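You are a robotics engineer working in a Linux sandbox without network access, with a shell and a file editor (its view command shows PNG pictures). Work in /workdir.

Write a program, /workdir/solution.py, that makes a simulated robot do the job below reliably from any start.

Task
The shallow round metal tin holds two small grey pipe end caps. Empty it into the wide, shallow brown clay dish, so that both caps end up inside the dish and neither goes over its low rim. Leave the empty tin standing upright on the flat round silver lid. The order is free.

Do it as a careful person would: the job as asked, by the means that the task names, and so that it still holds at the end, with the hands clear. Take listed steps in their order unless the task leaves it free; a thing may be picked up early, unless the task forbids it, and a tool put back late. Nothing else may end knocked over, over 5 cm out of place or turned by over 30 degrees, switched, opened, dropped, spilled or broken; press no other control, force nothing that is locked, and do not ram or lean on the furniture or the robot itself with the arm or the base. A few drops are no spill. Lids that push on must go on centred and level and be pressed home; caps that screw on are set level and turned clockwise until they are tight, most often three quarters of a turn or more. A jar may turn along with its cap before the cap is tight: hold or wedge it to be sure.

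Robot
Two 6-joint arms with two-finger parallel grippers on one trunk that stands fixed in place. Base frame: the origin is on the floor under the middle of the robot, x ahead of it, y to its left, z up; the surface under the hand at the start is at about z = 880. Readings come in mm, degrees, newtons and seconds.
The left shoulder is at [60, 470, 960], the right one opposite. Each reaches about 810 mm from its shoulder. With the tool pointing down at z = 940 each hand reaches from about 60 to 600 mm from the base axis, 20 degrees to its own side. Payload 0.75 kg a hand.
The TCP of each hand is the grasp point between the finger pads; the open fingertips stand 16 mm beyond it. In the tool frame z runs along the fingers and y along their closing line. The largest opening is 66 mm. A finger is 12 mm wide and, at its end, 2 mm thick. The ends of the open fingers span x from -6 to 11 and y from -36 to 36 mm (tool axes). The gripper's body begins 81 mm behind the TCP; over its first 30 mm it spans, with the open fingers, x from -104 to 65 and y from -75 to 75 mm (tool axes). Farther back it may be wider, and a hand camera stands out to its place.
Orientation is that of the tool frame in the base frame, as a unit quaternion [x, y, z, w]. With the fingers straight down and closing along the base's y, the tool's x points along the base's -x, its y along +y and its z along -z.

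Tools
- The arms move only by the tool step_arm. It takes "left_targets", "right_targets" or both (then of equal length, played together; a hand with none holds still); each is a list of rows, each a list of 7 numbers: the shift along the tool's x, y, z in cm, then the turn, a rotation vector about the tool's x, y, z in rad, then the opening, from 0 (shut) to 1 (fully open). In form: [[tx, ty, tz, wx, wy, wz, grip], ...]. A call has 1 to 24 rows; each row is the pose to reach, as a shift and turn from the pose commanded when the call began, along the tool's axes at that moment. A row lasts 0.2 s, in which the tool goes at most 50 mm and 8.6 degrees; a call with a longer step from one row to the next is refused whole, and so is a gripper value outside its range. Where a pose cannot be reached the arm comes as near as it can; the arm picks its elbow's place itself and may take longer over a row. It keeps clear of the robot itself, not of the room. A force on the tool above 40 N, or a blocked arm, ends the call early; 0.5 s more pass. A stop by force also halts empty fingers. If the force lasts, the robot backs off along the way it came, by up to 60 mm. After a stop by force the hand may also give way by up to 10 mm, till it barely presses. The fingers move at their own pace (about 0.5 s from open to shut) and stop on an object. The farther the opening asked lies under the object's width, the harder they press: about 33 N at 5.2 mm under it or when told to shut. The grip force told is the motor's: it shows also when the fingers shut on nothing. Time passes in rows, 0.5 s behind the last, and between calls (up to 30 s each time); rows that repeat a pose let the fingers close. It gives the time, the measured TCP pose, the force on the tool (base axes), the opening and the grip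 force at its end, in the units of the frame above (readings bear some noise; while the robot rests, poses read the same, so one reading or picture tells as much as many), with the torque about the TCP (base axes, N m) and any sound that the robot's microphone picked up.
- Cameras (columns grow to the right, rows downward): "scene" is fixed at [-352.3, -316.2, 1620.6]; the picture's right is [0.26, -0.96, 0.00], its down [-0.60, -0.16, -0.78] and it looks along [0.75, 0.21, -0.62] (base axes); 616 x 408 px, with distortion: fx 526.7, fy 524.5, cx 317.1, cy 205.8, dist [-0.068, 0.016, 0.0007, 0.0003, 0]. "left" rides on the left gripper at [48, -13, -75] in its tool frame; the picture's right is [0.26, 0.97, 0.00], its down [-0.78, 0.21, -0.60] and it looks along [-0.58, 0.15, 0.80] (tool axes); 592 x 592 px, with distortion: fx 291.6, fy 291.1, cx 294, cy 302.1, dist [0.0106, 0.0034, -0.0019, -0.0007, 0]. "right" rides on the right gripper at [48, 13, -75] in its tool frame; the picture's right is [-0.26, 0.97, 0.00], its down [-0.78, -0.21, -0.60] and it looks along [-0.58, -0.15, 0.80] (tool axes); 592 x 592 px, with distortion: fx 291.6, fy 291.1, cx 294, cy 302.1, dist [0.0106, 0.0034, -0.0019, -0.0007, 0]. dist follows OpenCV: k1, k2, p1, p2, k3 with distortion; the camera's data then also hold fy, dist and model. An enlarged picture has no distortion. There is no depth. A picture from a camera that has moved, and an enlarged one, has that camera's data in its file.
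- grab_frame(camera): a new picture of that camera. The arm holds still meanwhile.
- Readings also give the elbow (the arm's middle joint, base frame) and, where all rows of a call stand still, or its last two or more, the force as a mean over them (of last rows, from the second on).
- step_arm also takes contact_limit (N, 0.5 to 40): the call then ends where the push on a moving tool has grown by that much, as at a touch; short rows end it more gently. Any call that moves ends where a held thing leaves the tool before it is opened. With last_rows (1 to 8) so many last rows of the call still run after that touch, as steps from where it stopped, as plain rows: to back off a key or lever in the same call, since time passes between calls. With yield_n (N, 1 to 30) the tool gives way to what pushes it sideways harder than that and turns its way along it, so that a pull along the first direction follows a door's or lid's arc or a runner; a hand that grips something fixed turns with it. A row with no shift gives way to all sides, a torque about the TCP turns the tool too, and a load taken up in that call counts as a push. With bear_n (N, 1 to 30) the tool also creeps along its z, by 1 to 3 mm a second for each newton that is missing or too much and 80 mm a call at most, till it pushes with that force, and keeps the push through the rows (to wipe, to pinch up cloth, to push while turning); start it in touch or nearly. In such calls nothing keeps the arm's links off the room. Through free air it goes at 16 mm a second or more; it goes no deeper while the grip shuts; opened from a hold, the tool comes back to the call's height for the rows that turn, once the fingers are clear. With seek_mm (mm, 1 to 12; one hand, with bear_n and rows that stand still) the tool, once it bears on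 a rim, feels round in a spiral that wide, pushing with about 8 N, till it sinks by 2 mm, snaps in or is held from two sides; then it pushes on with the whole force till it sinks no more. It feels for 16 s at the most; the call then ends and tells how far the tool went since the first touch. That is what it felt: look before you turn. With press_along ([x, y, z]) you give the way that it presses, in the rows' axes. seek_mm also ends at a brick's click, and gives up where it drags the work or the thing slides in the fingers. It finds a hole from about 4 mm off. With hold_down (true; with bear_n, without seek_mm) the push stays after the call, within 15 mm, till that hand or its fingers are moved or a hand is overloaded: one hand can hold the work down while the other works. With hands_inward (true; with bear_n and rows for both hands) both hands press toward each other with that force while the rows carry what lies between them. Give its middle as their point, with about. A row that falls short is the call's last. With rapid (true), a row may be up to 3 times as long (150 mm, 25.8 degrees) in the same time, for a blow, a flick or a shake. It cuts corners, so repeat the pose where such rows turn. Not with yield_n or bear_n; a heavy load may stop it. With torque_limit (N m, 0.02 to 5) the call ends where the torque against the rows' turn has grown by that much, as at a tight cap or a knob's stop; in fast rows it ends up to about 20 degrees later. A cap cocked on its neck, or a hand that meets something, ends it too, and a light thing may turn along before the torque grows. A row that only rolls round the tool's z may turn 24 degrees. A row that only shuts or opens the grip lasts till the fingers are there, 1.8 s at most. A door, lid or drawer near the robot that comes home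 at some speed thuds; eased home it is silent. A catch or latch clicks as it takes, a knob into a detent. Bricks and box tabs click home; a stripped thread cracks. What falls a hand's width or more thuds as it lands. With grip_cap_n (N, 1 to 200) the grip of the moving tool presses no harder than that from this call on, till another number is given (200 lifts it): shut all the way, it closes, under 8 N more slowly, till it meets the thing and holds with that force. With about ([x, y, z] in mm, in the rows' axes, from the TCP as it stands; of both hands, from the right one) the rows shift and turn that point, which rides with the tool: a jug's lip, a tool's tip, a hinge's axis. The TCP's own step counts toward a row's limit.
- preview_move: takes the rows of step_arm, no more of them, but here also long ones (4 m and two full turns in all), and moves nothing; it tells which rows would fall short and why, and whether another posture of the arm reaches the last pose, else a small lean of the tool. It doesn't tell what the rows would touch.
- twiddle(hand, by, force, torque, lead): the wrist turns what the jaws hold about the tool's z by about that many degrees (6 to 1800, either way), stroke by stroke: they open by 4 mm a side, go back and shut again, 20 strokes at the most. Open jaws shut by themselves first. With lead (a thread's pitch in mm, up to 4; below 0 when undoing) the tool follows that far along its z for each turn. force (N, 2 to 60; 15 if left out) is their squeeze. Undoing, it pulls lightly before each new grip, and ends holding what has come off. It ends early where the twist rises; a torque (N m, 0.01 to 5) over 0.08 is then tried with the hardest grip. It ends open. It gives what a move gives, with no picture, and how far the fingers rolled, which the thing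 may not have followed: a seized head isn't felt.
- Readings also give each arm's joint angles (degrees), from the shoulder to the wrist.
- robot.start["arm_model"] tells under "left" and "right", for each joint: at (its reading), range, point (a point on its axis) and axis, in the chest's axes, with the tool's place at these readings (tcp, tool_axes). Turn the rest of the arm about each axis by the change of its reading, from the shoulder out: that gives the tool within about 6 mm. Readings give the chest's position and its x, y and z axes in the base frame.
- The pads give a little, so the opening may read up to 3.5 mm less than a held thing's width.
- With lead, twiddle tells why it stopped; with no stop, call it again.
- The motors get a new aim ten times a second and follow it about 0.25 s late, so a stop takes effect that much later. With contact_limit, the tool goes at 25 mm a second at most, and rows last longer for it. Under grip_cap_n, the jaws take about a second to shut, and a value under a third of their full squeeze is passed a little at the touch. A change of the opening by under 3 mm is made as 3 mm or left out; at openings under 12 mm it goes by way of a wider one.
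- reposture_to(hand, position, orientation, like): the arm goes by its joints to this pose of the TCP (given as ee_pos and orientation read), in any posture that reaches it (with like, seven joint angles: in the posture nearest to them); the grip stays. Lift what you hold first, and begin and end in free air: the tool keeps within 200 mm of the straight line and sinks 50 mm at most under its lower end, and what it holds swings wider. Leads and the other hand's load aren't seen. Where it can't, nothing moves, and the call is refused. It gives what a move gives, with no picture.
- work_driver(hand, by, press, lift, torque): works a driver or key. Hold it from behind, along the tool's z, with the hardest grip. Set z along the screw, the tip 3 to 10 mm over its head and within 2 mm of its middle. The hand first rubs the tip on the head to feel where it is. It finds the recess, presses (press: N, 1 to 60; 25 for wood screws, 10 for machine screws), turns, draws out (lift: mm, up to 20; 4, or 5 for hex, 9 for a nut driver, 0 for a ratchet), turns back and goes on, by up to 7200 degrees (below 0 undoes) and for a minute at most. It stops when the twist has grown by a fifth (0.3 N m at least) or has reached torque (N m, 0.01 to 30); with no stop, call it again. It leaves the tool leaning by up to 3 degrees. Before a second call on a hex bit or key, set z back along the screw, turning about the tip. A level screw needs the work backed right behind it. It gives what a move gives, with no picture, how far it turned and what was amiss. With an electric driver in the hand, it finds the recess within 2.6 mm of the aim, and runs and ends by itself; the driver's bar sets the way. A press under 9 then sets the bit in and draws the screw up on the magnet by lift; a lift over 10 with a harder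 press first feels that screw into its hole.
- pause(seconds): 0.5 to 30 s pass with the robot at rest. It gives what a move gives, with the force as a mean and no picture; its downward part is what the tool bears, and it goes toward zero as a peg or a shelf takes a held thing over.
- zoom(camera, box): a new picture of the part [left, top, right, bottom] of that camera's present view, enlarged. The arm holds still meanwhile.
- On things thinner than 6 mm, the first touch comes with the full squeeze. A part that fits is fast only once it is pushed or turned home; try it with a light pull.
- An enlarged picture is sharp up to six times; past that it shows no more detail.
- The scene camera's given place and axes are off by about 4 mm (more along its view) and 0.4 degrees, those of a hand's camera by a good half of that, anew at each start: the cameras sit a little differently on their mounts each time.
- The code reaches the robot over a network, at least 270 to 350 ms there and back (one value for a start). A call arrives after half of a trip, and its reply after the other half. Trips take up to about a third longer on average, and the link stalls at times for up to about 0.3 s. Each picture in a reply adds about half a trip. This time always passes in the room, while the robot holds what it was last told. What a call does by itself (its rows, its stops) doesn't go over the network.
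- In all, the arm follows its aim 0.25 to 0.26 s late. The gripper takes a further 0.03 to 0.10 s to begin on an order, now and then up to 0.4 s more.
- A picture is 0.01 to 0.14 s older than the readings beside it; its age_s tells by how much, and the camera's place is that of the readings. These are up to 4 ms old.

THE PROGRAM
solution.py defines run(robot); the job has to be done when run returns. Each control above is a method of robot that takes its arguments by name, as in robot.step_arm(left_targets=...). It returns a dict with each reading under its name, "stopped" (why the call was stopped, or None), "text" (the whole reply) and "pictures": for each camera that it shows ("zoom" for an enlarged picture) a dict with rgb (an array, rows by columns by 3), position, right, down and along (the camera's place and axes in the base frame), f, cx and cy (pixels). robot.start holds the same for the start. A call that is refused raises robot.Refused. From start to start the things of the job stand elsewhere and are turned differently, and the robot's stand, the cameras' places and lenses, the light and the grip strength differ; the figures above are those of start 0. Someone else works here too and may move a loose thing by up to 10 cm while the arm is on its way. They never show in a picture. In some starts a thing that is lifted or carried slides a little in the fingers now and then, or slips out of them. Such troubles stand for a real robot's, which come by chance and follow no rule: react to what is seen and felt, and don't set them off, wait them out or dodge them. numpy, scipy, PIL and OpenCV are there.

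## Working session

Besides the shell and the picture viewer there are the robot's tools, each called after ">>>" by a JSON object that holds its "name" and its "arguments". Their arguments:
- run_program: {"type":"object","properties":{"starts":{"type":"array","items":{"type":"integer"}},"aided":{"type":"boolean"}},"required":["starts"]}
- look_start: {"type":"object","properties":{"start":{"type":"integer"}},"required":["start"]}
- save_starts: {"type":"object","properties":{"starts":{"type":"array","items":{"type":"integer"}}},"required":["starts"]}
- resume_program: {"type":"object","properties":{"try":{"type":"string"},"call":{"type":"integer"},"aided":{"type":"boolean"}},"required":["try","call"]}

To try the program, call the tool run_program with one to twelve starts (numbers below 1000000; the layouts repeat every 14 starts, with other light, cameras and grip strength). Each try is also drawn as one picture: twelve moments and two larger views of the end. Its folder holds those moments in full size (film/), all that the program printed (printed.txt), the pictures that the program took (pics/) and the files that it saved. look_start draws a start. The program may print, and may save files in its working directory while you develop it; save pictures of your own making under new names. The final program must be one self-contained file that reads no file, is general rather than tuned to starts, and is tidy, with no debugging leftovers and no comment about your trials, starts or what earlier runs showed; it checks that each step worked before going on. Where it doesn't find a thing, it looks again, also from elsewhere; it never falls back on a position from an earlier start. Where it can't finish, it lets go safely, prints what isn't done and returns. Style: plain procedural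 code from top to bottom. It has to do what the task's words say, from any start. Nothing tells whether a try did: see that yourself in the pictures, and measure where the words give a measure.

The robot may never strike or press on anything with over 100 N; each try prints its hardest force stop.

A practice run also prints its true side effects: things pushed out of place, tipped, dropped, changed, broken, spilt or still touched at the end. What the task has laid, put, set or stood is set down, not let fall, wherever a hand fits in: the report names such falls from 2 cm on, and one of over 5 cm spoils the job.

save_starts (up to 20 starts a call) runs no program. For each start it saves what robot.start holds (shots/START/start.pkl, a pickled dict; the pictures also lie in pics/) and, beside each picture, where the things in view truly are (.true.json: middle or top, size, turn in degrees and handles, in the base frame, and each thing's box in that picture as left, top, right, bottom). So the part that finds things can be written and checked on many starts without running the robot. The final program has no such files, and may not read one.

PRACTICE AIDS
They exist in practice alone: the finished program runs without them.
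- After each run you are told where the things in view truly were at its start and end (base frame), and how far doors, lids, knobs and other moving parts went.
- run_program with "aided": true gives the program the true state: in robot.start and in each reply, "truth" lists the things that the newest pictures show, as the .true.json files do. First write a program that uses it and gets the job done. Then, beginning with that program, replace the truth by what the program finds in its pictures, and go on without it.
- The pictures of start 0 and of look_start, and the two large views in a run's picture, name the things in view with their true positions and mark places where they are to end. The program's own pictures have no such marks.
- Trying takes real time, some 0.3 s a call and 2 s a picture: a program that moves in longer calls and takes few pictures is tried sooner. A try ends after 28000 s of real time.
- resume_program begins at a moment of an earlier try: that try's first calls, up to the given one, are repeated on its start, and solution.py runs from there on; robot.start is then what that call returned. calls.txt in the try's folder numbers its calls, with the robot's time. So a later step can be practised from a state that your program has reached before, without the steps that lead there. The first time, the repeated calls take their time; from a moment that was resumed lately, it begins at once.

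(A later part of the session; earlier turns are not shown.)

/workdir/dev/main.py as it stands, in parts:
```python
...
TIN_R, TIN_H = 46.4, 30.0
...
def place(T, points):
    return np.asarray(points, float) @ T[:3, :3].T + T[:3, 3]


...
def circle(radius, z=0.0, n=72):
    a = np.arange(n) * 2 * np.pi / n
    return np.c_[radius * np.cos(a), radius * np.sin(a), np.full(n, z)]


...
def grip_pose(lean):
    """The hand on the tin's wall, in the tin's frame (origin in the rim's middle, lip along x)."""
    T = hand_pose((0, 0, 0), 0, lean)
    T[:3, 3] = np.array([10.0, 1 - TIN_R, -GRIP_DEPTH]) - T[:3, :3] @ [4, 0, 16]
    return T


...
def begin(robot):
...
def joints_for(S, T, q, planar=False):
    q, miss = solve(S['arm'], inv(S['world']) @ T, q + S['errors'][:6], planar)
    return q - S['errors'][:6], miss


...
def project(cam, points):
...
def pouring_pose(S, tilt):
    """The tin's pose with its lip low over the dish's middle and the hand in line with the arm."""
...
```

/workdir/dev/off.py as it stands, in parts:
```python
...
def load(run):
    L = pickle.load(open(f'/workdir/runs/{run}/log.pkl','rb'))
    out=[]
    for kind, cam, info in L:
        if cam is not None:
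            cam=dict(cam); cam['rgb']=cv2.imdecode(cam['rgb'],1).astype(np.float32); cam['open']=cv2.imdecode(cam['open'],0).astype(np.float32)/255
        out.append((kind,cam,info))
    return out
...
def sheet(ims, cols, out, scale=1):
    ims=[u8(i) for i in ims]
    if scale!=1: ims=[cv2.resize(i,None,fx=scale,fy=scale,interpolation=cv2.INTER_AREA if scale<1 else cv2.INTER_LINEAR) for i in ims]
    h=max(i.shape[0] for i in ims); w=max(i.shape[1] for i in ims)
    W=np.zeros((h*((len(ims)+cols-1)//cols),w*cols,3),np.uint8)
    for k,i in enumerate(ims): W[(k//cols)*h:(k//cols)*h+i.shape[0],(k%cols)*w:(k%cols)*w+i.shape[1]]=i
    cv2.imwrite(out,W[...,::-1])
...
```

```bash
cd /workdir && cat runs/006_start4/trace.txt | cut -c1-210
```

```text
== survey call None t None
   find dish 1 [ 456. -306.  917.] 0.73 next 0.18 [('dish', [460.0, -310.0, 898.0], 0)]
   find tin 1 [ 457. -166.  910.] 0.83 next 0.04 [('tin', [460.0, -170.0, 895.0], 0)]
   find lid 1 [446. -44. 884.] 0.51 next 0.02 [('lid', [447.0, -48.0, 882.0], 0)]
  look #1 True [('cap', [460.0, -150.0, 893.0], 0), ('cap', [460.0, -190.0, 893.0], 0), ('tin', [460.0, -170.0, 895.0], 0)]
  move c7 t10 [ 328.2 -195.7 1111. ] err [ 0.8  0.8  2.2  0.3 -0.3  0.2] op 66.0 Fz -10.4 q [ 44.   5.  74.  -0. 101.  44.]
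  look #2 True [('cap', [460.0, -150.0, 893.0], 0), ('cap', [460.0, -190.0, 893.0], 0), ('tin', [460.0, -170.0, 895.0], 0)]
  move c9 t18 [ 434.1 -156.9 1016.4] err [-0.4 -0.5 -3.6 -0.5  0.4 -0.8] op 66.0 Fz 1.9 q [ 51.  19.  80. -33.  78. -96.]
  look #3 True [('cap', [460.0, -150.0, 893.0], 0), ('cap', [460.0, -190.0, 893.0], 0), ('tin', [460.0, -170.0, 895.0], 0)]
   find dish 1 [ 456. -306.  917.] 0.51 next 0.13 [('dish', [460.0, -310.0, 898.0], 0)]
   find tin 1 [ 458. -167.  910.] 0.69 next 0.08 [('tin', [460.0, -170.0, 895.0], 0)]
   find lid 1 [447. -44. 884.] 0.83 next 0.08 [('lid', [447.0, -48.0, 882.0], 0)]
== grip_tin call 10 t 17.7
   stance -45 lean 40
  move c11 t22 [ 422.4 -195.1  973. ] err [-1.6  2.  -2.7  0.2  0.1  0.4] op 49.9 Fz 4.4 q [ 50.  23.  84. -37.  84. -75.]
  look #5 True [('cap', [460.0, -150.0, 893.0], 0), ('cap', [460.0, -190.0, 893.0], 0), ('tin', [460.0, -170.0, 895.0], 0)]
   find tin 1 [ 457. -166.  910.] 0.69 next 0.15 [('tin', [460.0, -170.0, 895.0], 0)]
   find dish 1 [ 458. -307.  917.] 0.78 next 0.13 [('dish', [460.0, -310.0, 898.0], 0)]
  move c13 t25 [ 424.1 -193.9  931. ] err [1.2 1.6 1.3 0.2 0.  0.3] op 17.9 Fz 5.3 q [ 50.  26.  88. -38.  79. -70.]
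  look #6 True [('cap', [460.0, -150.0, 893.0], 0), ('cap', [460.0, -190.0, 893.0], 0), ('tin', [460.0, -170.0, 895.0], 0)]
   find tin 1 [ 456. -166.  910.] 0.84 next 0.20 [('tin', [460.0, -170.0, 895.0], 0)]
  move c15 t28 [ 422.9 -196.3  906.3] err [ 0.7 -0.   0.6  0.2 -0.3 -0.1] op 17.9 Fz 5.6 q [ 50.  28.  90. -39.  76. -67.]
  move c17 t32 [ 421.4 -198.3  944.7] err [-0.8 -2.  -1.  -0.4  0.2  0.2] op 3.4 Fz -8.8 q [ 50.  25.  87. -37.  81. -71.]
== pour call 17 t 31.6
  look #7 True [('cap', [446.0, -150.0, 934.0], 5), ('cap', [456.0, -193.0, 934.0], 5), ('tin', [457.0, -172.0, 937.0], 5)]
   rim [0.42, 0.58] mid [ 454.8 -168.6  936.1] tilt 5.9 [('tin', [457.0, -172.0, 937.0], 5)]
   held True [-1.2 -2.5  0.6  6.1 -2.5  0.1]
   find dish 2 [ 458. -307.  917.] 0.41 next 0.14 [('dish', [460.0, -310.0, 898.0], 0)]
  move c20 t36 [ 423.2 -196.8  957.7] err [ 0.6 -0.7  0.6 -0.5  0.1 -0. ] op 3.4 Fz -8.5 q [ 50.  24.  86. -37.  82. -72.]
  move c21 t40 [ 479.  -251.9  978. ] err [ 0.3  0.1 -1.3  0.2  0.2  0.1] op 3.4 Fz 2.4 q [23. 28. 66.  9. 92. -2.]
  look #9 False [('cap', [480.0, -307.0, 944.0], 35), ('cap', [476.0, -286.0, 948.0], 35), ('tin', [502.0, -295.0, 964.0], 35)]
   rim [0.41, 0.28] mid [ 500.9 -290.4  963. ] tilt 32.0 [('tin', [502.0, -295.0, 964.0], 35)]
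   held True [-1.  -2.2 -0.4  5.5 -5.4  0.3]
   find dish 2 [ 457. -305.  917.] 0.67 next 0.14 [('dish', [460.0, -310.0, 898.0], 0)]
  move c24 t47 [ 448.  -262.8  969.7] err [-1.3 -1.3  4.3  0.4 -0.4 -0. ] op 3.1 Fz -1.4 q [ 25.  -1. 123.   9.  17.  -4.]
  look #11 False [('cap', [475.0, -306.0, 930.0], 83), ('cap', [468.0, -287.0, 936.0], 83), ('tin', [476.0, -302.0, 963.0], 83)]
   rim [0.45] mid [ 477.7 -299.4  962.7] tilt 86.0 [('tin', [476.0, -302.0, 963.0], 83)]
   held True [ 1.7 -1.  -1.   5.5 -0.   0. ]
  move c26 t52 [ 418.6 -268.4  962.8] err [-1.7  3.   2.1 -0.  -0.4 -0.4] op 3.4 Fz 7.2 q [ 27.   0. 145.   9. -35.  -5.]
  look #12 False [('cap', [468.0, -340.0, 893.0], 180), ('cap', [414.0, -326.0, 895.0], 90), ('tin', [447.0, -310.0, 960.0], 111)]
   rim [0.44] mid [ 449.7 -306.1  963.7] tilt 115.1 [('tin', [447.0, -310.0, 960.0], 111)]
   held True [ 2.  -0.6 -1.2  6.9  0.9 -0.1]
   things_in_tin 192.5
  move c29 t57 [ 413.3 -275.6  956.3] err [ 1.1 -1.6  0.7 -0.3  0.1 -1.8] op 3.1 Fz 8.3 q [ 28.   7. 149.   9. -55.  -6.]
  look #13 False [('cap', [468.0, -340.0, 893.0], 180), ('cap', [414.0, -326.0, 895.0], 90), ('tin', [441.0, -316.0, 956.0], 120)]
   rim [0.22] mid [ 446.2 -311.2  953.8] tilt 132.3 [('tin', [441.0, -316.0, 956.0], 120)]
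   held True [11.5 -0.8 -0.7  4.7  9.4 -0.4]
   things_in_tin 229.0
  move c32 t62 [ 402.7 -279.3  959.3] err [ 0.6  0.2  0.2 -0.1 -0.1 -1.6] op 3.1 Fz 8.8 q [ 28.   6. 152.   9. -58.  -5.]
  look #14 False [('cap', [468.0, -340.0, 893.0], 180), ('cap', [414.0, -326.0, 895.0], 90), ('tin', [430.0, -320.0, 959.0], 121)]
   rim [0.27] mid [ 434.5 -316.8  962.1] tilt 130.9 [('tin', [430.0, -320.0, 959.0], 121)]
   held True [ 5.8  0.1 -1.6  7.3  6.4 -0.4]
   things_in_tin 219.5
  move c35 t69 [ 480.2 -244.4  966.4] err [-0.6  1.8 -3.5 -0.2  0.2  0.1] op 3.1 Fz -6.2 q [ 23.  37.  54.   9. 105.  -2.]
  move c36 t70 [ 480.8 -245.7  980.3] err [-0.1  0.5 -4.2 -0.2  0.6 -0. ] op 3.1 Fz -6.5 q [ 23.  37.  51.   9. 107.  -1.]
== stand_on_lid call 36 t 70.2
   stance 26 lean 47
  move c38 t78 [ 372.  -130.1  970.7] err [-0.9  0.6 -1.5  0.2  0.2 -0.1] op 3.1 Fz -2.5 q [  55.    4.  116.  -52.   36. -111.]
  look #16 True [('cap', [468.0, -340.0, 893.0], 180), ('cap', [414.0, -326.0, 895.0], 90), ('tin', [358.0, -94.0, 956.0], 10)]
   rim [0.42, 0.5] mid [357.1 -90.6 953.5] tilt 10.7 [('tin', [358.0, -94.0, 956.0], 10)]
   held True [-1.  -2.3 -0.6  8.2 -4.1  0.3]
   find lid 2 [445. -44. 884.] 0.58 next 0.00 [('lid', [447.0, -48.0, 882.0], 0)]
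  move c41 t83 [462.1 -85.8 974.3] err [ 0.9 -1.4  1.7 -0.3 -0.5  0. ] op 3.1 Fz -3.7 q [  48.   23.   83.  -24.   50. -145.]
  move c42 t85 [462.8 -84.  940.9] err [ 1.6  0.5  2.3 -0.1 -0.2 -0. ] op 3.1 Fz 5.0 q [  48.   25.   86.  -27.   45. -141.]
  look #18 True [('cap', [468.0, -340.0, 893.0], 180), ('cap', [414.0, -326.0, 895.0], 90), ('tin', [448.0, -48.0, 925.0], 3)]
   rim [0.41, 0.53] mid [446.6 -44.4 921. ] tilt 0.9 [('tin', [448.0, -48.0, 924.0], 4)]
   held True [-0.5 -2.3 -1.2  7.8 -4.5  0.3]
== set_down call 44 t 85.0
  move c45 t90 [460.3 -84.2 925.2] err [-0.5  0.3  0.3  0.4  0.   0.1] op 3.1 Fz 5.0 q [  48.   26.   87.  -27.   44. -140.]
  move c46 t91 [460.9 -84.7 920.8] err [ 0.1 -0.2 -1.2  0.1 -0.  -0. ] op 3.1 Fz 2.6 q [  48.   27.   87.  -27.   44. -140.]
  move c47 t92 [460.8 -85.5 919.1] err [ 0.  -0.9  0.2 -0.1  0.  -0.1] op 3.1 Fz 5.8 q [  48.   27.   87.  -27.   43. -139.]
  move c48 t93 [460.7 -85.1 915.7] err [-0.1 -0.6 -0.2 -0.1  0.1  0.1] op 3.1 Fz 4.5 q [  48.   27.   87.  -28.   43. -139.]
  move c49 t95 [461.  -84.9 913.9] err [ 0.2 -0.4  1.   0.2  0.  -0.1] op 3.1 Fz 5.9 q [  48.   27.   88.  -28.   42. -139.]
  move c50 t96 [460.8 -84.8 912.9] err [-0.  -0.3  3.   0.3 -0.1 -0.1] op 3.1 Fz 7.4 q [  48.   27.   88.  -28.   42. -138.]
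  move c51 t97 [461.4 -84.4 911.9] err [ 0.6  0.2  5.   0.6 -0.2 -0.1] op 3.1 Fz 8.0 q [  48.   28.   88.  -29.   42. -138.]
  move c53 t101 [461.3 -85.5 970.9] err [-0.1 -0.3 -6.  -0.4  0.4 -0.3] op 34.3 Fz -9.3 q [  48.   23.   82.  -23.   51. -146.]
  move c54 t103 [ 417.7  -43.8 1020.5] err [-2.3  3.1  0.5 -0.1 -0.3  0.2] op 66.0 Fz -3.9 q [  56.   25.   70.  -28.   68. -119.]
  look #20 True [('cap', [468.0, -340.0, 893.0], 180), ('cap', [414.0, -326.0, 895.0], 90), ('tin', [448.0, -47.0, 899.0], 0)]
  move c56 t107 [ 432.  -296.6 1024.3] err [-1.2  0.1  4.3  0.6 -0.3 -0.1] op 66.0 Fz 2.7 q [  36.   -1.  106.  -33.   61. -108.]
  look #21 True [('cap', [468.0, -340.0, 893.0], 180), ('cap', [414.0, -326.0, 895.0], 90), ('tin', [448.0, -47.0, 899.0], 0)]
cpu 25 errors [  1.   -0.4  -0.2  -3.7  -3.9  -0.5 -18.1   7.9  -3.8  -0.2   0.3   0.    1.4   0.8  -4.7  -0.   -0.1  -0.1] lag 
```

View /workdir/runs/006_start4/film.png

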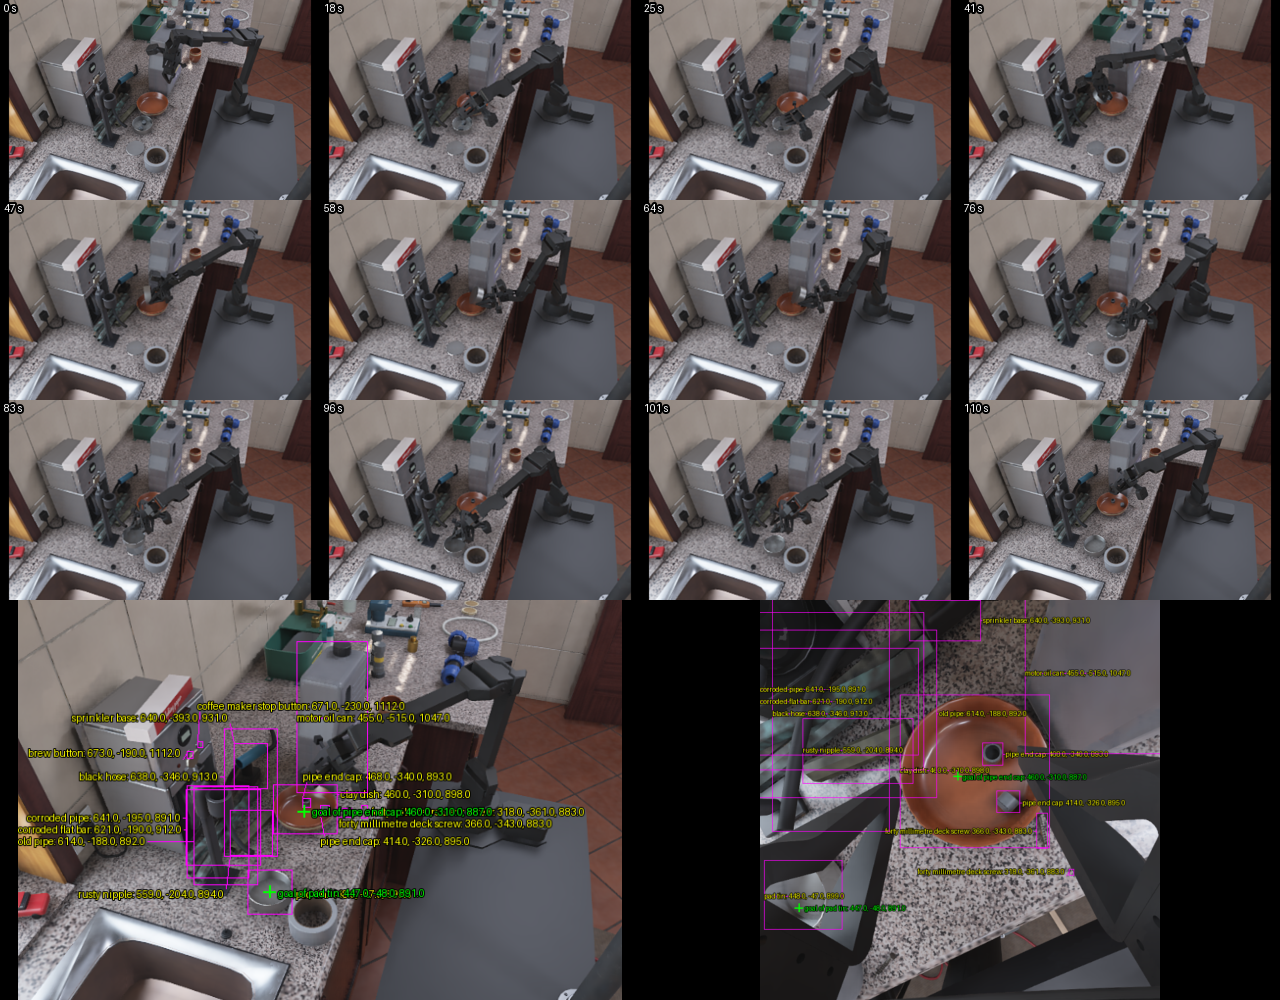

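```bash
cd /workdir && for s in 1 7 10; do echo "#### $s"; grep -v "^  File\|^    [a-z~ ]" runs/006_start$s/trace.txt | cut -c1-190 | sed "s/\[('cap.*('tin'/('tin'/" ; done
```

```text
#### 1
== survey call None t None
   find dish 1 [ 553. -315.  917.] 0.72 next 0.15 [('dish', [560.0, -310.0, 898.0], 0)]
   find tin 1 [ 554. -173.  910.] 0.84 next 0.03 [('tin', [560.0, -170.0, 895.0], 0)]
   find lid 1 [540. -66. 884.] 0.50 next 0.06 [('lid', [544.0, -63.0, 882.0], 0)]
  look #1 True ('tin', [560.0, -170.0, 895.0], 0)]
  move c6 t9 [ 275.8 -204.7 1149.8] err [ 1.  -0.9  0.8  0.1 -0.1  0. ] op 65.9 Fz -12.4 q [ 51.   1.  71.   0. 109.  51.]
  look #2 True ('tin', [560.0, -170.0, 895.0], 0)]
  move c8 t17 [ 531.3 -159.6 1012.4] err [-1.2  2.1 -7.6 -0.2  0.8 -0.4] op 65.9 Fz 4.8 q [  45.   35.   53.  -35.   81. -103.]
  look #3 True ('tin', [560.0, -170.0, 895.0], 0)]
   find dish 1 [ 555. -316.  917.] 0.69 next 0.15 [('dish', [560.0, -310.0, 898.0], 0)]
   find tin 1 [ 555. -175.  910.] 0.80 next 0.09 [('tin', [560.0, -170.0, 895.0], 0)]
   find lid 1 [541. -67. 884.] 0.79 next 0.03 [('lid', [544.0, -63.0, 882.0], 0)]
== grip_tin call 9 t 16.7
   stance -54 lean 40
  move c10 t20 [ 516.4 -197.7  974.5] err [ 0.3  0.7 -1.2 -0.   0.3  0.1] op 49.9 Fz -4.8 q [ 45.  39.  55. -39.  91. -79.]
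  look #5 True ('tin', [560.0, -170.0, 895.0], 0)]
   find tin 1 [ 554. -174.  910.] 0.74 next 0.01 [('tin', [560.0, -170.0, 895.0], 0)]
   find dish 1 [ 553. -314.  917.] 0.81 next 0.22 [('dish', [560.0, -310.0, 898.0], 0)]
  move c12 t24 [ 516.6 -197.7  930.8] err [ 0.9 -0.4  1.1  0.1 -0.2 -0.3] op 17.9 Fz 5.6 q [ 45.  41.  60. -39.  85. -75.]
  look #6 True ('tin', [560.0, -170.0, 895.0], 0)]
   find tin 1 [ 553. -175.  910.] 0.83 next 0.22 [('tin', [560.0, -170.0, 895.0], 0)]
  move c14 t27 [ 515.9 -199.1  906.5] err [ 1.1 -0.8  0.9 -0.  -0.1 -0.1] op 17.9 Fz 5.8 q [ 45.  42.  63. -40.  82. -73.]
  move c16 t31 [ 514.8 -198.3  942.5] err [-0.   0.1 -3.2 -0.4  0.7  0.4] op 5.1 Fz -9.3 q [ 45.  40.  59. -39.  87. -76.]
== pour call 16 t 30.8
  look #7 True ('tin', [557.0, -172.0, 932.0], 0)]
   rim [0.48, 0.53] mid [ 551.3 -176.3  933.3] tilt 2.0 [('tin', [557.0, -172.0, 933.0], 1)]
   held True [ 1.1 -2.3  1.2 -0.8  1.   0. ]
   find dish 2 [ 553. -313.  917.] 0.43 next 0.17 [('dish', [560.0, -310.0, 898.0], 0)]
  move c19 t35 [ 515.5 -198.3  952.1] err [-0.   0.1 -0.7  0.3 -0.1  0.1] op 4.8 Fz -9.1 q [ 45.  40.  58. -39.  88. -77.]
  SETBACK in pour a place is out of reach
Traceback (most recent call last):
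<run_path>.Setback: a place is out of reach

cpu 12 errors [-0.1 -0.1  0.7 -0.1  1.3 -0.5  1.7 -1.2 -0.7 -0.  -0.1 -0.   2.  -0.3  1.7 -0.3  0.1 -0. ] lag 
#### 7
== survey call None t None
   find dish 1 [ 454. -311.  917.] 0.21 next 0.07 [('dish', [460.0, -310.0, 898.0], 0)]
   find tin 1 [ 452. -173.  910.] 0.86 next 0.12 [('tin', [460.0, -170.0, 895.0], 0)]
   find lid 1 [439. -43. 884.] 0.54 next 0.00 [('lid', [448.0, -40.0, 882.0], 0)]
  look #1 True ('tin', [460.0, -170.0, 895.0], 0)]
  move c6 t9 [ 293.6 -203.9 1148.2] err [ 0.7 -0.8  0.7 -0.1 -0.2  0.2] op 66.0 Fz -14.3 q [ 47.   3.  70.  -1. 107.  47.]
  look #2 True ('tin', [460.0, -170.0, 895.0], 0)]
  move c8 t17 [ 428.2 -162.4 1015.3] err [-0.4  0.9 -4.7 -0.3  0.7 -0.7] op 66.0 Fz 3.2 q [ 53.  19.  79. -39.  77. -93.]
  look #3 True ('tin', [460.0, -170.0, 895.0], 0)]
   find dish 1 [ 451. -310.  917.] 0.52 next 0.23 [('dish', [460.0, -310.0, 898.0], 0)]
   find tin 1 [ 452. -172.  910.] 0.74 next 0.15 [('tin', [460.0, -170.0, 895.0], 0)]
   find lid 1 [440. -41. 884.] 0.79 next 0.01 [('lid', [448.0, -40.0, 882.0], 0)]
== grip_tin call 9 t 16.8
   stance -38 lean 40
  move c10 t20 [ 419.8 -204.2  973.7] err [-1.1  1.3 -2.  -0.2  0.2  0.4] op 49.9 Fz 4.4 q [ 52.  20.  88. -43.  78. -75.]
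  look #5 True ('tin', [460.0, -170.0, 895.0], 0)]
   find tin 1 [ 451. -170.  910.] 0.75 next 0.15 [('tin', [460.0, -170.0, 895.0], 0)]
   find dish 1 [ 451. -312.  917.] 0.80 next 0.18 [('dish', [460.0, -310.0, 898.0], 0)]
  move c12 t24 [ 421.3 -203.9  929.5] err [ 1.1 -0.1 -0.2  0.1 -0.3 -0.4] op 18.0 Fz 5.7 q [ 52.  23.  92. -45.  73. -69.]
  look #6 True ('tin', [460.0, -170.0, 895.0], 0)]
   find tin 1 [ 450. -172.  910.] 0.84 next 0.19 [('tin', [460.0, -170.0, 895.0], 0)]
  move c14 t27 [ 419.5 -205.   904.3] err [-0.2  0.1 -1.3 -0.   0.4  0.3] op 18.0 Fz 5.5 q [ 52.  25.  95. -46.  70. -66.]
  move c16 t30 [ 419.6 -203.6  947.6] err [-0.1  1.5  1.9 -0.  -0.2  0.4] op 3.6 Fz -9.4 q [ 52.  22.  91. -44.  75. -71.]
== pour call 16 t 30.3
  look #7 False ('tin', [455.0, -168.0, 942.0], 4)]
   rim [0.44, 0.29] mid [ 447.1 -169.3  942.8] tilt 2.0 [('tin', [455.0, -168.0, 943.0], 4)]
   held True [-1.2 -1.1  6.   1.8  1.  -0. ]
   find dish 2 [ 452. -312.  917.] 0.56 next 0.12 [('dish', [460.0, -310.0, 898.0], 0)]
  move c19 t34 [ 419.  -203.2  951. ] err [-0.7  1.9  2.8  0.  -0.1 -0. ] op 3.4 Fz -8.3 q [ 52.  22.  91. -44.  75. -71.]
  move c20 t39 [ 471.6 -253.5  967.8] err [-0.4 -1.1 -4.2 -0.1  0.3 -0.4] op 3.4 Fz 3.2 q [27. 30. 64. -1. 94.  3.]
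  look #9 False ('tin', [500.0, -291.0, 961.0], 33)]
   rim [0.43, 0.59] mid [ 492.7 -292.   961.6] tilt 34.3 [('tin', [500.0, -291.0, 961.0], 33)]
   held True [-1.2 -2.   5.1  3.6  0.5 -0. ]
   find dish 2 [ 454. -310.  917.] 0.12 next 0.06 [('dish', [460.0, -310.0, 898.0], 0)]
  move c23 t45 [ 450.9 -265.3  967.8] err [ 0.6 -1.3  4.1  0.1 -0.3 -0.3] op 3.4 Fz 0.4 q [ 28.   1. 117.  -1.  25.   3.]
  look #11 False ('tin', [484.0, -300.0, 965.0], 79)]
   rim [0.46] mid [ 476.2 -303.2  962.7] tilt 82.4 [('tin', [484.0, -300.0, 965.0], 79)]
   held True [ 1.1 -1.2  3.5  3.9  2.6 -0.1]
  move c25 t50 [ 421.  -278.1  964.7] err [-0.5 -2.   2.5  0.2 -0.1 -0.3] op 3.6 Fz 6.7 q [ 28.  -2. 144.  -1. -31.   1.]
  look #12 False ('tin', [454.0, -311.0, 967.0], 110)]
   rim [0.45] mid [ 447.  -316.4  964. ] tilt 115.9 [('tin', [454.0, -311.0, 967.0], 110)]
   held True [ 1.6 -0.1  4.3  3.1  4.3 -0.1]
   things_in_tin 152.5
  move c28 t54 [ 414.7 -279.   961.9] err [ 0.6 -0.2  2.2  0.1 -0.2 -0.1] op 3.6 Fz 8.1 q [ 29.   2. 148.  -1. -48.   1.]
  look #13 False ('tin', [447.0, -311.0, 964.0], 118)]
   rim [0.45] mid [ 442.6 -316.4  960.8] tilt 126.0 [('tin', [447.0, -311.0, 964.0], 118)]
   held True [ 3.9  0.3  3.6  3.6  6.3 -0.2]
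   things_in_tin 143.0
  move c31 t59 [ 405.2 -282.9  958.1] err [-0.1 -0.3 -0.8 -0.   0.2 -0.5] op 3.4 Fz 8.8 q [ 29.   8. 151.  -1. -65.   1.]
  look #14 False ('tin', [438.0, -316.0, 962.0], 126)]
   rim [0.34] mid [ 435.2 -320.   959.1] tilt 148.9 [('tin', [438.0, -316.0, 962.0], 126)]
   held True [ 9.1  0.6  1.3  3.  21.4 -0.6]
   things_in_tin 15.5
  SETBACK in pour a place is out of reach
Traceback (most recent call last):
<run_path>.Setback: a place is out of reach

cpu 16 errors [ -0.3  -0.2   0.1   2.   -2.1  -3.7 -13.1  -4.2  -1.2   0.   -0.1  -0.1  -1.1  -0.6  -0.8  -0.1   0.2   0.2] lag 
#### 10
== survey call None t None
   find dish 1 [ 461. -311.  917.] 0.83 next 0.00 [('dish', [460.0, -310.0, 898.0], 0)]
   find tin 1 [ 460. -172.  910.] 0.86 next 0.00 [('tin', [460.0, -170.0, 895.0], 0)]
   find lid 1 [453. -45. 884.] 0.56 next 0.00 [('lid', [452.0, -45.0, 882.0], 0)]
  look #1 True ('tin', [460.0, -170.0, 895.0], 0)]
  move c9 t12 [ 272.  -201.5 1108.8] err [ 0.5  0.3  1.2  0.1 -0.4  0.1] op 66.0 Fz -11.7 q [52. -3. 85. -0. 98. 52.]
  look #2 True ('tin', [460.0, -170.0, 895.0], 0)]
  move c12 t21 [ 435.6 -159.3 1015.4] err [-1.5  2.4 -4.6 -0.4  0.6 -0.2] op 66.0 Fz 3.0 q [ 54.  19.  81. -39.  75. -99.]
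  look #3 True ('tin', [460.0, -170.0, 895.0], 0)]
   find dish 1 [ 460. -311.  917.] 0.50 next 0.00 [('dish', [460.0, -310.0, 898.0], 0)]
   find tin 1 [ 460. -171.  910.] 0.70 next 0.00 [('tin', [460.0, -170.0, 895.0], 0)]
   find lid 1 [453. -44. 884.] 0.84 next 0.00 [('lid', [452.0, -45.0, 882.0], 0)]
== grip_tin call 13 t 21.2
   stance -39 lean 40
  move c14 t25 [ 428.6 -204.4  974.3] err [-0.4 -0.1 -1.4 -0.3  0.4  0.1] op 50.1 Fz 5.6 q [ 53.  20.  89. -43.  77. -81.]
  look #5 True ('tin', [460.0, -170.0, 895.0], 0)]
   find tin 1 [ 460. -171.  910.] 0.70 next 0.00 [('tin', [460.0, -170.0, 895.0], 0)]
   find dish 1 [ 459. -311.  917.] 0.81 next 0.00 [('dish', [460.0, -310.0, 898.0], 0)]
  move c16 t28 [ 428.7 -204.4  928.8] err [ 0.  -0.7 -0.8 -0.2  0.2 -0.4] op 18.0 Fz 5.5 q [ 53.  23.  93. -45.  71. -76.]
  look #6 False ('tin', [460.0, -170.0, 895.0], 0)]
   find tin 1 [ 459. -170.  910.] 0.81 next 0.00 [('tin', [460.0, -170.0, 895.0], 0)]
  move c18 t31 [ 429.3 -205.4  906. ] err [ 1.4 -1.5  0.3  0.2 -0.4 -0. ] op 18.0 Fz 6.5 q [ 53.  25.  95. -46.  69. -73.]
  move c19 t32 [ 429.2 -204.   906.1] err [ 1.3 -0.1  0.4  0.  -0.2 -0.1] op 18.0 Fz -0.3 q [ 53.  25.  95. -46.  69. -73.]
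  move c21 t36 [ 427.5 -204.2  944.4] err [-0.4 -0.3 -1.3  0.2  0.1 -0.1] op 3.9 Fz -10.7 q [ 53.  22.  92. -44.  73. -78.]
== pour call 21 t 35.9
  look #7 False ('tin', [456.0, -170.0, 935.0], 2)]
   rim [0.44, 0.58] mid [ 456.3 -170.   932.8] tilt 3.4 [('tin', [456.0, -170.0, 936.0], 2)]
   held True [-0.8 -1.2 -0.5  3.1 -1.3  0. ]
   find dish 2 [ 460. -312.  917.] 0.81 next 0.00 [('dish', [460.0, -310.0, 898.0], 0)]
  move c24 t41 [ 428.  -203.4  955.7] err [ 0.1  0.6 -0.1  0.2  0.   0.1] op 3.9 Fz -9.8 q [ 53.  21.  91. -44.  75. -79.]
  move c25 t46 [ 478.  -253.7  976.1] err [ 0.1  0.8 -2.5  0.1  0.3  0.5] op 3.9 Fz 3.8 q [27. 27. 68.  1. 90. -5.]
  look #9 False ('tin', [501.0, -288.0, 965.0], 36)]
   rim [0.45, 0.58] mid [ 500.8 -291.   962.7] tilt 35.6 [('tin', [501.0, -288.0, 965.0], 36)]
   held True [ 0.6 -2.  -0.1  4.4 -0.4  0. ]
   find dish 2 [ 459. -312.  917.] 0.53 next 0.00 [('dish', [460.0, -310.0, 898.0], 0)]
  move c28 t52 [ 450.  -269.5  970.5] err [-1.5 -1.   4.1  0.2 -0.3  0.6] op 3.9 Fz -0.6 q [ 28.  -1. 120.   1.  22.  -6.]
  look #11 False ('tin', [477.0, -302.0, 964.0], 80)]
   rim [0.47] mid [ 480.5 -305.   962.1] tilt 84.2 [('tin', [477.0, -302.0, 964.0], 80)]
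   held True [ 3.6 -1.  -2.   6.2  3.5 -0.2]
  move c30 t57 [ 419.8 -277.7  964.5] err [-1.3  2.2  2.8  0.4 -0.1  1. ] op 3.9 Fz 9.1 q [ 29.  -4. 146.   1. -31.  -8.]
  look #12 False ('tin', [447.0, -309.0, 964.0], 110)]
   rim [0.47] mid [ 453.4 -312.3  963.7] tilt 114.6 [('tin', [447.0, -309.0, 964.0], 110)]
   held True [ 4.8  0.5 -2.4  5.6  4.2 -0.2]
   things_in_tin 137.0
  move c33 t62 [ 410.5 -281.4  959.4] err [-1.4  1.3  1.4 -0.1  0.1  0. ] op 3.9 Fz 9.1 q [ 29.   1. 151.   1. -51.  -8.]
  look #13 False ('tin', [437.0, -313.0, 961.0], 119)]
   rim [0.47] mid [ 444.1 -316.7  959.8] tilt 126.9 [('tin', [437.0, -313.0, 961.0], 119)]
   held True [ 6.9  1.1 -1.8  5.   7.4 -0.3]
   things_in_tin 39.5
  move c36 t67 [ 404.4 -285.7  957.3] err [-0.1  0.3  0.   0.  -0.4 -0.5] op 3.9 Fz 9.3 q [ 30.   7. 154.   1. -66.  -8.]
  look #14 False ('tin', [431.0, -317.0, 960.0], 126)]
   rim [0.39] mid [ 445.  -319.3  959.4] tilt 155.7 [('tin', [431.0, -317.0, 960.0], 126)]
   held True [17.4  1.2 -9.1 10.2 29.8 -2.7]
   things_in_tin 22.5
  SETBACK in pour a place is out of reach
Traceback (most recent call last):
<run_path>.Setback: a place is out of reach

cpu 17 errors [-0.7 -0.1 -0.5  1.4 -0.6  3.8 -5.4 -1.7 -0.1  0.2  0.2 -0.2 -0.7  0.3 -0.1  0.  -0.1 -0. ] lag 
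```

```bash
cd /workdir/dev && cat > v4.py <<'EOF'
from off import *
ims=[]
for run in ('006_start4','006_start7','006_start10'):
    L=load(run)
    for k in (7,9,11,12,14):
        kind,cam,info=L[k]
        im=cam['rgb'].copy()
        for P in (circle(TIN_R,0,36),):
            for p in project(cam,place(cam['tool']@info['held'],P)):
                if np.isfinite(p).all(): cv2.circle(im,tuple(int(v) for v in p),2,(255,0,0),-1)
        ims.append(im)
sheet(ims,5,'/tmp/a.png',0.62)
EOF
python3 v4.py
```

```text
(no output)
```

View /tmp/a.png

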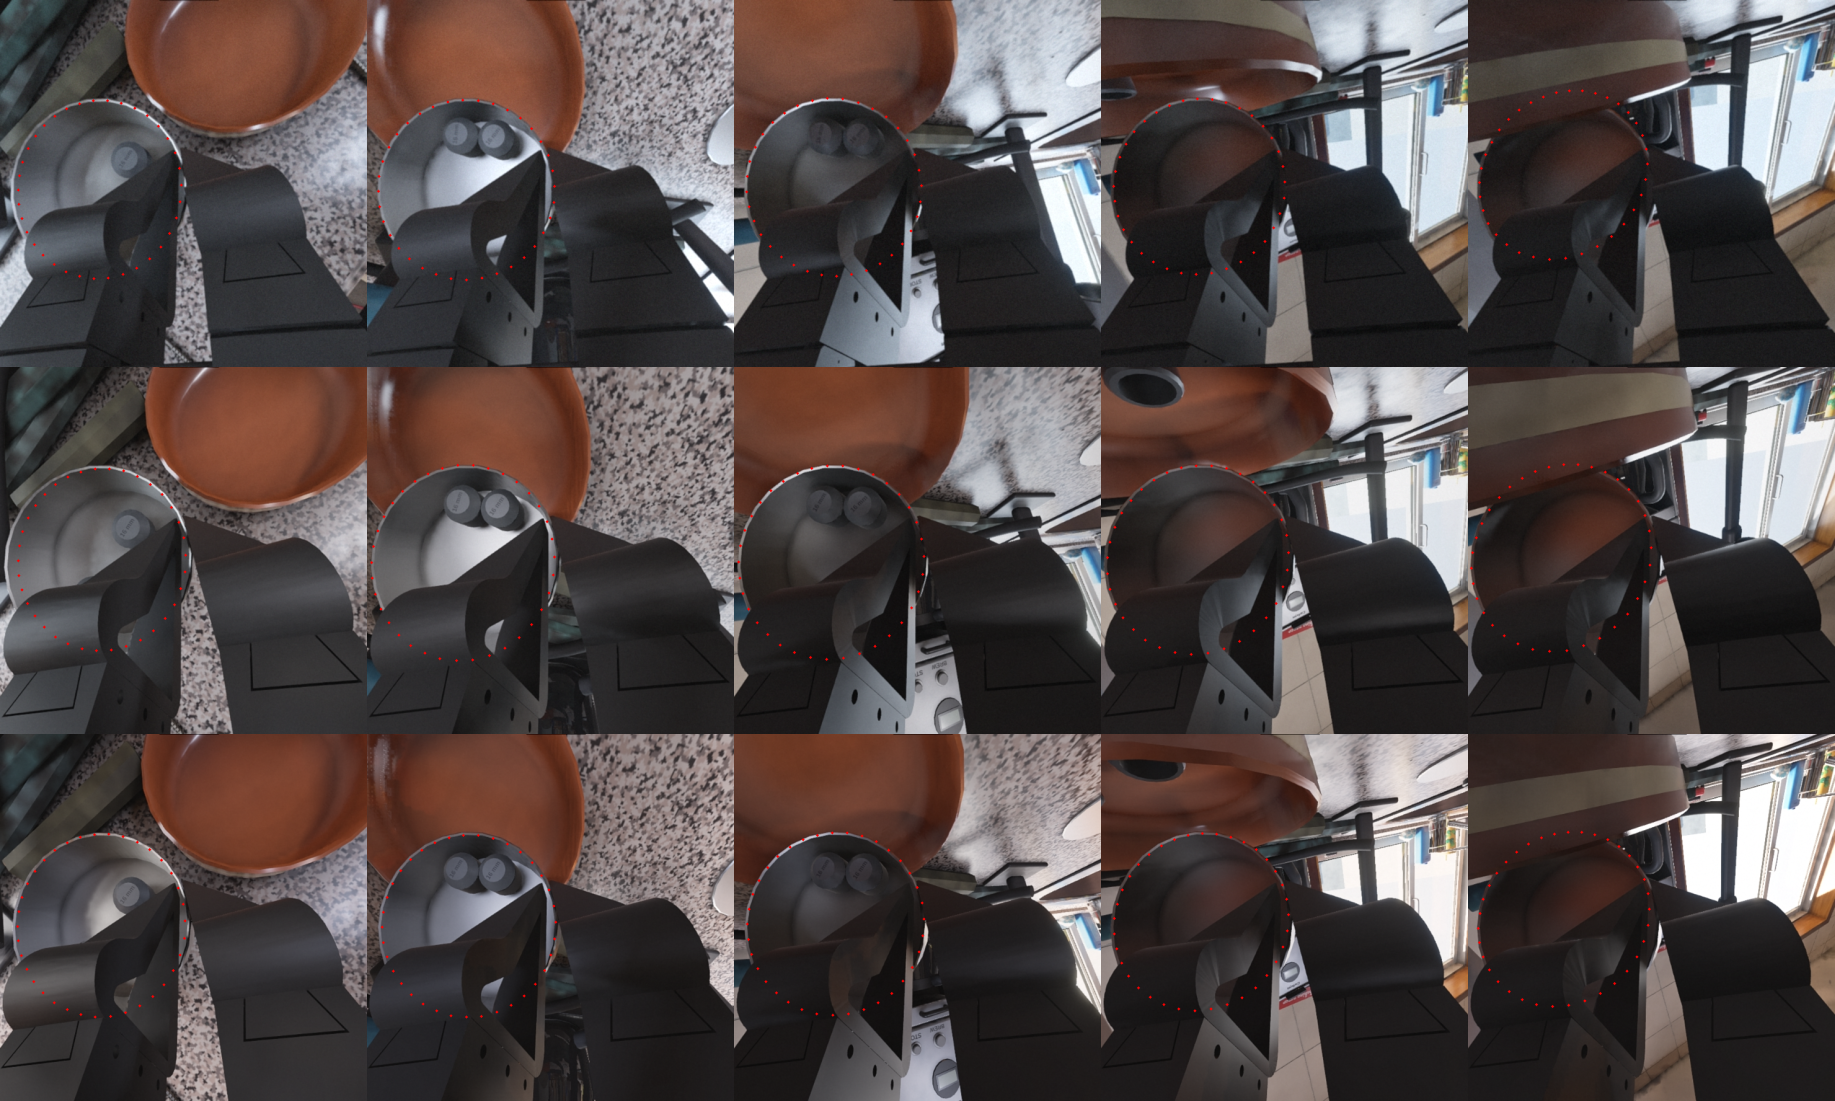

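```bash
cd /workdir/dev
cat > r1.py <<'EOF'
from off import *
class R: pass
def mk(s):
    r=R(); r.start=pickle.load(open(f'/workdir/shots/{s}/start.pkl','rb')); return begin(r)
if __name__=='__main__':
    S=mk(4); print(S['arm']['range'].T); print(S['arm']['point'])
    for s in range(14):
        t=json.load(open(glob.glob(f'/workdir/shots/{s}/pics/*scene.true.json')[0]))
        t=t if isinstance(t,list) else t.get('things',t)
        print(s,[(x['name'].split()[-1],x['centre'][:2]) for x in t if x['name'] in('clay dish','pad tin','tin lid')], mk(s)['scene']['T'][:3,3])
    S['held']=inv(grip_pose(40))
    for d in (250,290,330,367,430,480,525,560,600,640):
        S['at']['dish']=np.array([60+d*np.cos(.3),-470+d*np.sin(.3),917])
        q=np.array([20,20,70,0,90,0.]); row=[]
        for tilt in (35,45,55,65,80,100,118,126):
            T=pouring_pose(S,tilt)@inv(S['held'])
            q,miss=joints_for(S,T,q,True); row.append('%d:%s%s'%(tilt,q[[1,2,4]].round().astype(int).tolist(),'' if miss<8 else '!%d'%miss))
        print(d,' '.join(row))
EOF
python3 r1.py
```

```text
[[-175. -104.    2. -175. -105. -175.]
 [ 175.   70.  178.  175.  126.  175.]]
[[  59.91 -470.11  911.8 ]
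 [  59.91 -470.11  959.9 ]
 [ 104.21 -447.22 1261.7 ]
 [ 280.03 -356.16 1289.7 ]
 [ 367.94 -310.57 1303.7 ]
 [ 367.24 -310.87 1199.  ]]
0 [('dish', [410.0, -310.0]), ('tin', [365.0, -159.0]), ('lid', [375.0, -66.0])] [-352.3 -316.2 1620.6]
1 [('dish', [560.0, -310.0]), ('tin', [560.0, -170.0]), ('lid', [544.0, -63.0])] [ 329.3  678.1 1735.5]
2 [('dish', [560.0, -310.0]), ('tin', [560.0, -170.0]), ('lid', [543.0, -66.0])] [ 741.2  514.5 1820.2]
3 [('dish', [510.0, -310.0]), ('tin', [477.0, -162.0]), ('lid', [475.0, -66.0])] [ 462.9  755.3 1668. ]
4 [('dish', [460.0, -310.0]), ('tin', [460.0, -170.0]), ('lid', [447.0, -48.0])] [ 125.8  555.5 1798. ]
5 [('dish', [460.0, -360.0]), ('tin', [460.0, -220.0]), ('lid', [439.0, -61.0])] [ 614.3 -510.8 1821.6]
6 [('dish', [410.0, -360.0]), ('tin', [338.0, -220.0]), ('lid', [375.0, -116.0])] [-429.3 -369.1 1546.7]
7 [('dish', [460.0, -310.0]), ('tin', [460.0, -170.0]), ('lid', [448.0, -40.0])] [ 647.9 -850.  1894.5]
8 [('dish', [460.0, -310.0]), ('tin', [460.0, -170.0]), ('lid', [441.0, -9.0])] [ 456.8  604.1 1802.6]
9 [('dish', [510.0, -310.0]), ('tin', [486.0, -162.0]), ('lid', [494.0, -37.0])] [ 741.2  782.6 2055.6]
10 [('dish', [460.0, -310.0]), ('tin', [460.0, -170.0]), ('lid', [452.0, -45.0])] [ 713.4 -506.1 1736.2]
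11 [('dish', [460.0, -360.0]), ('tin', [460.0, -220.0]), ('lid', [448.0, -68.0])] [ 773.4 -532.6 1734. ]
12 [('dish', [460.0, -310.0]), ('tin', [460.0, -170.0]), ('lid', [440.0, -37.0])] [-234.3 -419.9 1603.5]
13 [('dish', [460.0, -310.0]), ('tin', [460.0, -170.0]), ('lid', [441.0, -42.0])] [ 387.3  720.3 1703.4]
250 35:[-6, 117, 75] 45:[-14, 124, 65] 55:[-22, 131, 56] 65:[-29, 139, 45] 80:[-40, 152, 29] 100:[-53, 168, 6] 118:[-54, 178, -25]!29 126:[-35, 178, -59]!71
290 35:[1, 108, 76] 45:[-7, 116, 66] 55:[-14, 124, 55] 65:[-21, 133, 43] 80:[-30, 146, 24] 100:[-38, 162, -4] 118:[-29, 176, -44] 126:[-10, 178, -75]!10
330 35:[8, 99, 78] 45:[1, 108, 67] 55:[-6, 117, 55] 65:[-13, 126, 42] 80:[-21, 139, 22] 100:[-27, 156, -10] 118:[-17, 168, -49] 126:[-4, 172, -73]
367 35:[15, 89, 81] 45:[7, 99, 69] 55:[0, 109, 56] 65:[-6, 119, 42] 80:[-14, 133, 21] 100:[-18, 150, -12] 118:[-10, 162, -50] 126:[0, 165, -71]
430 35:[27, 70, 88] 45:[19, 82, 74] 55:[12, 94, 59] 65:[5, 105, 45] 80:[-2, 121, 21] 100:[-6, 138, -12] 118:[0, 149, -47] 126:[7, 152, -65]
480 35:[40, 48, 97] 45:[30, 65, 80] 55:[21, 80, 64] 65:[14, 93, 48] 80:[7, 110, 24] 100:[2, 128, -10] 118:[7, 139, -44] 126:[12, 142, -60]
525 35:[63, 5, 115] 45:[70, 2, 126]!70 55:[70, 2, 126]!73 65:[70, 2, 126]!77 80:[70, 2, 126]!83 100:[70, 2, 126]!98 118:[70, 2, 126]!114 126:[70, 2, 126]!122
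560 35:[61, 9, 105]!16 45:[62, 6, 105] 55:[70, 2, 124]!89 65:[70, 2, 126]!93 80:[70, 2, 126]!94 100:[70, 2, 126]!102 118:[70, 2, 126]!113 126:[70, 2, 126]!118
600 35:[62, 9, 97]!30 45:[61, 9, 96]!17 55:[61, 8, 94] 65:[70, 2, 117]!100 80:[70, 2, 126]!118 100:[70, 2, 126]!119 118:[70, 2, 126]!124 126:[70, 2, 126]!127
640 35:[63, 8, 89]!46 45:[63, 8, 87]!31 55:[62, 8, 85]!16 65:[61, 11, 82] 80:[37, 62, 41] 100:[28, 89, 4] 118:[28, 102, -28] 126:[31, 105, -42]
```

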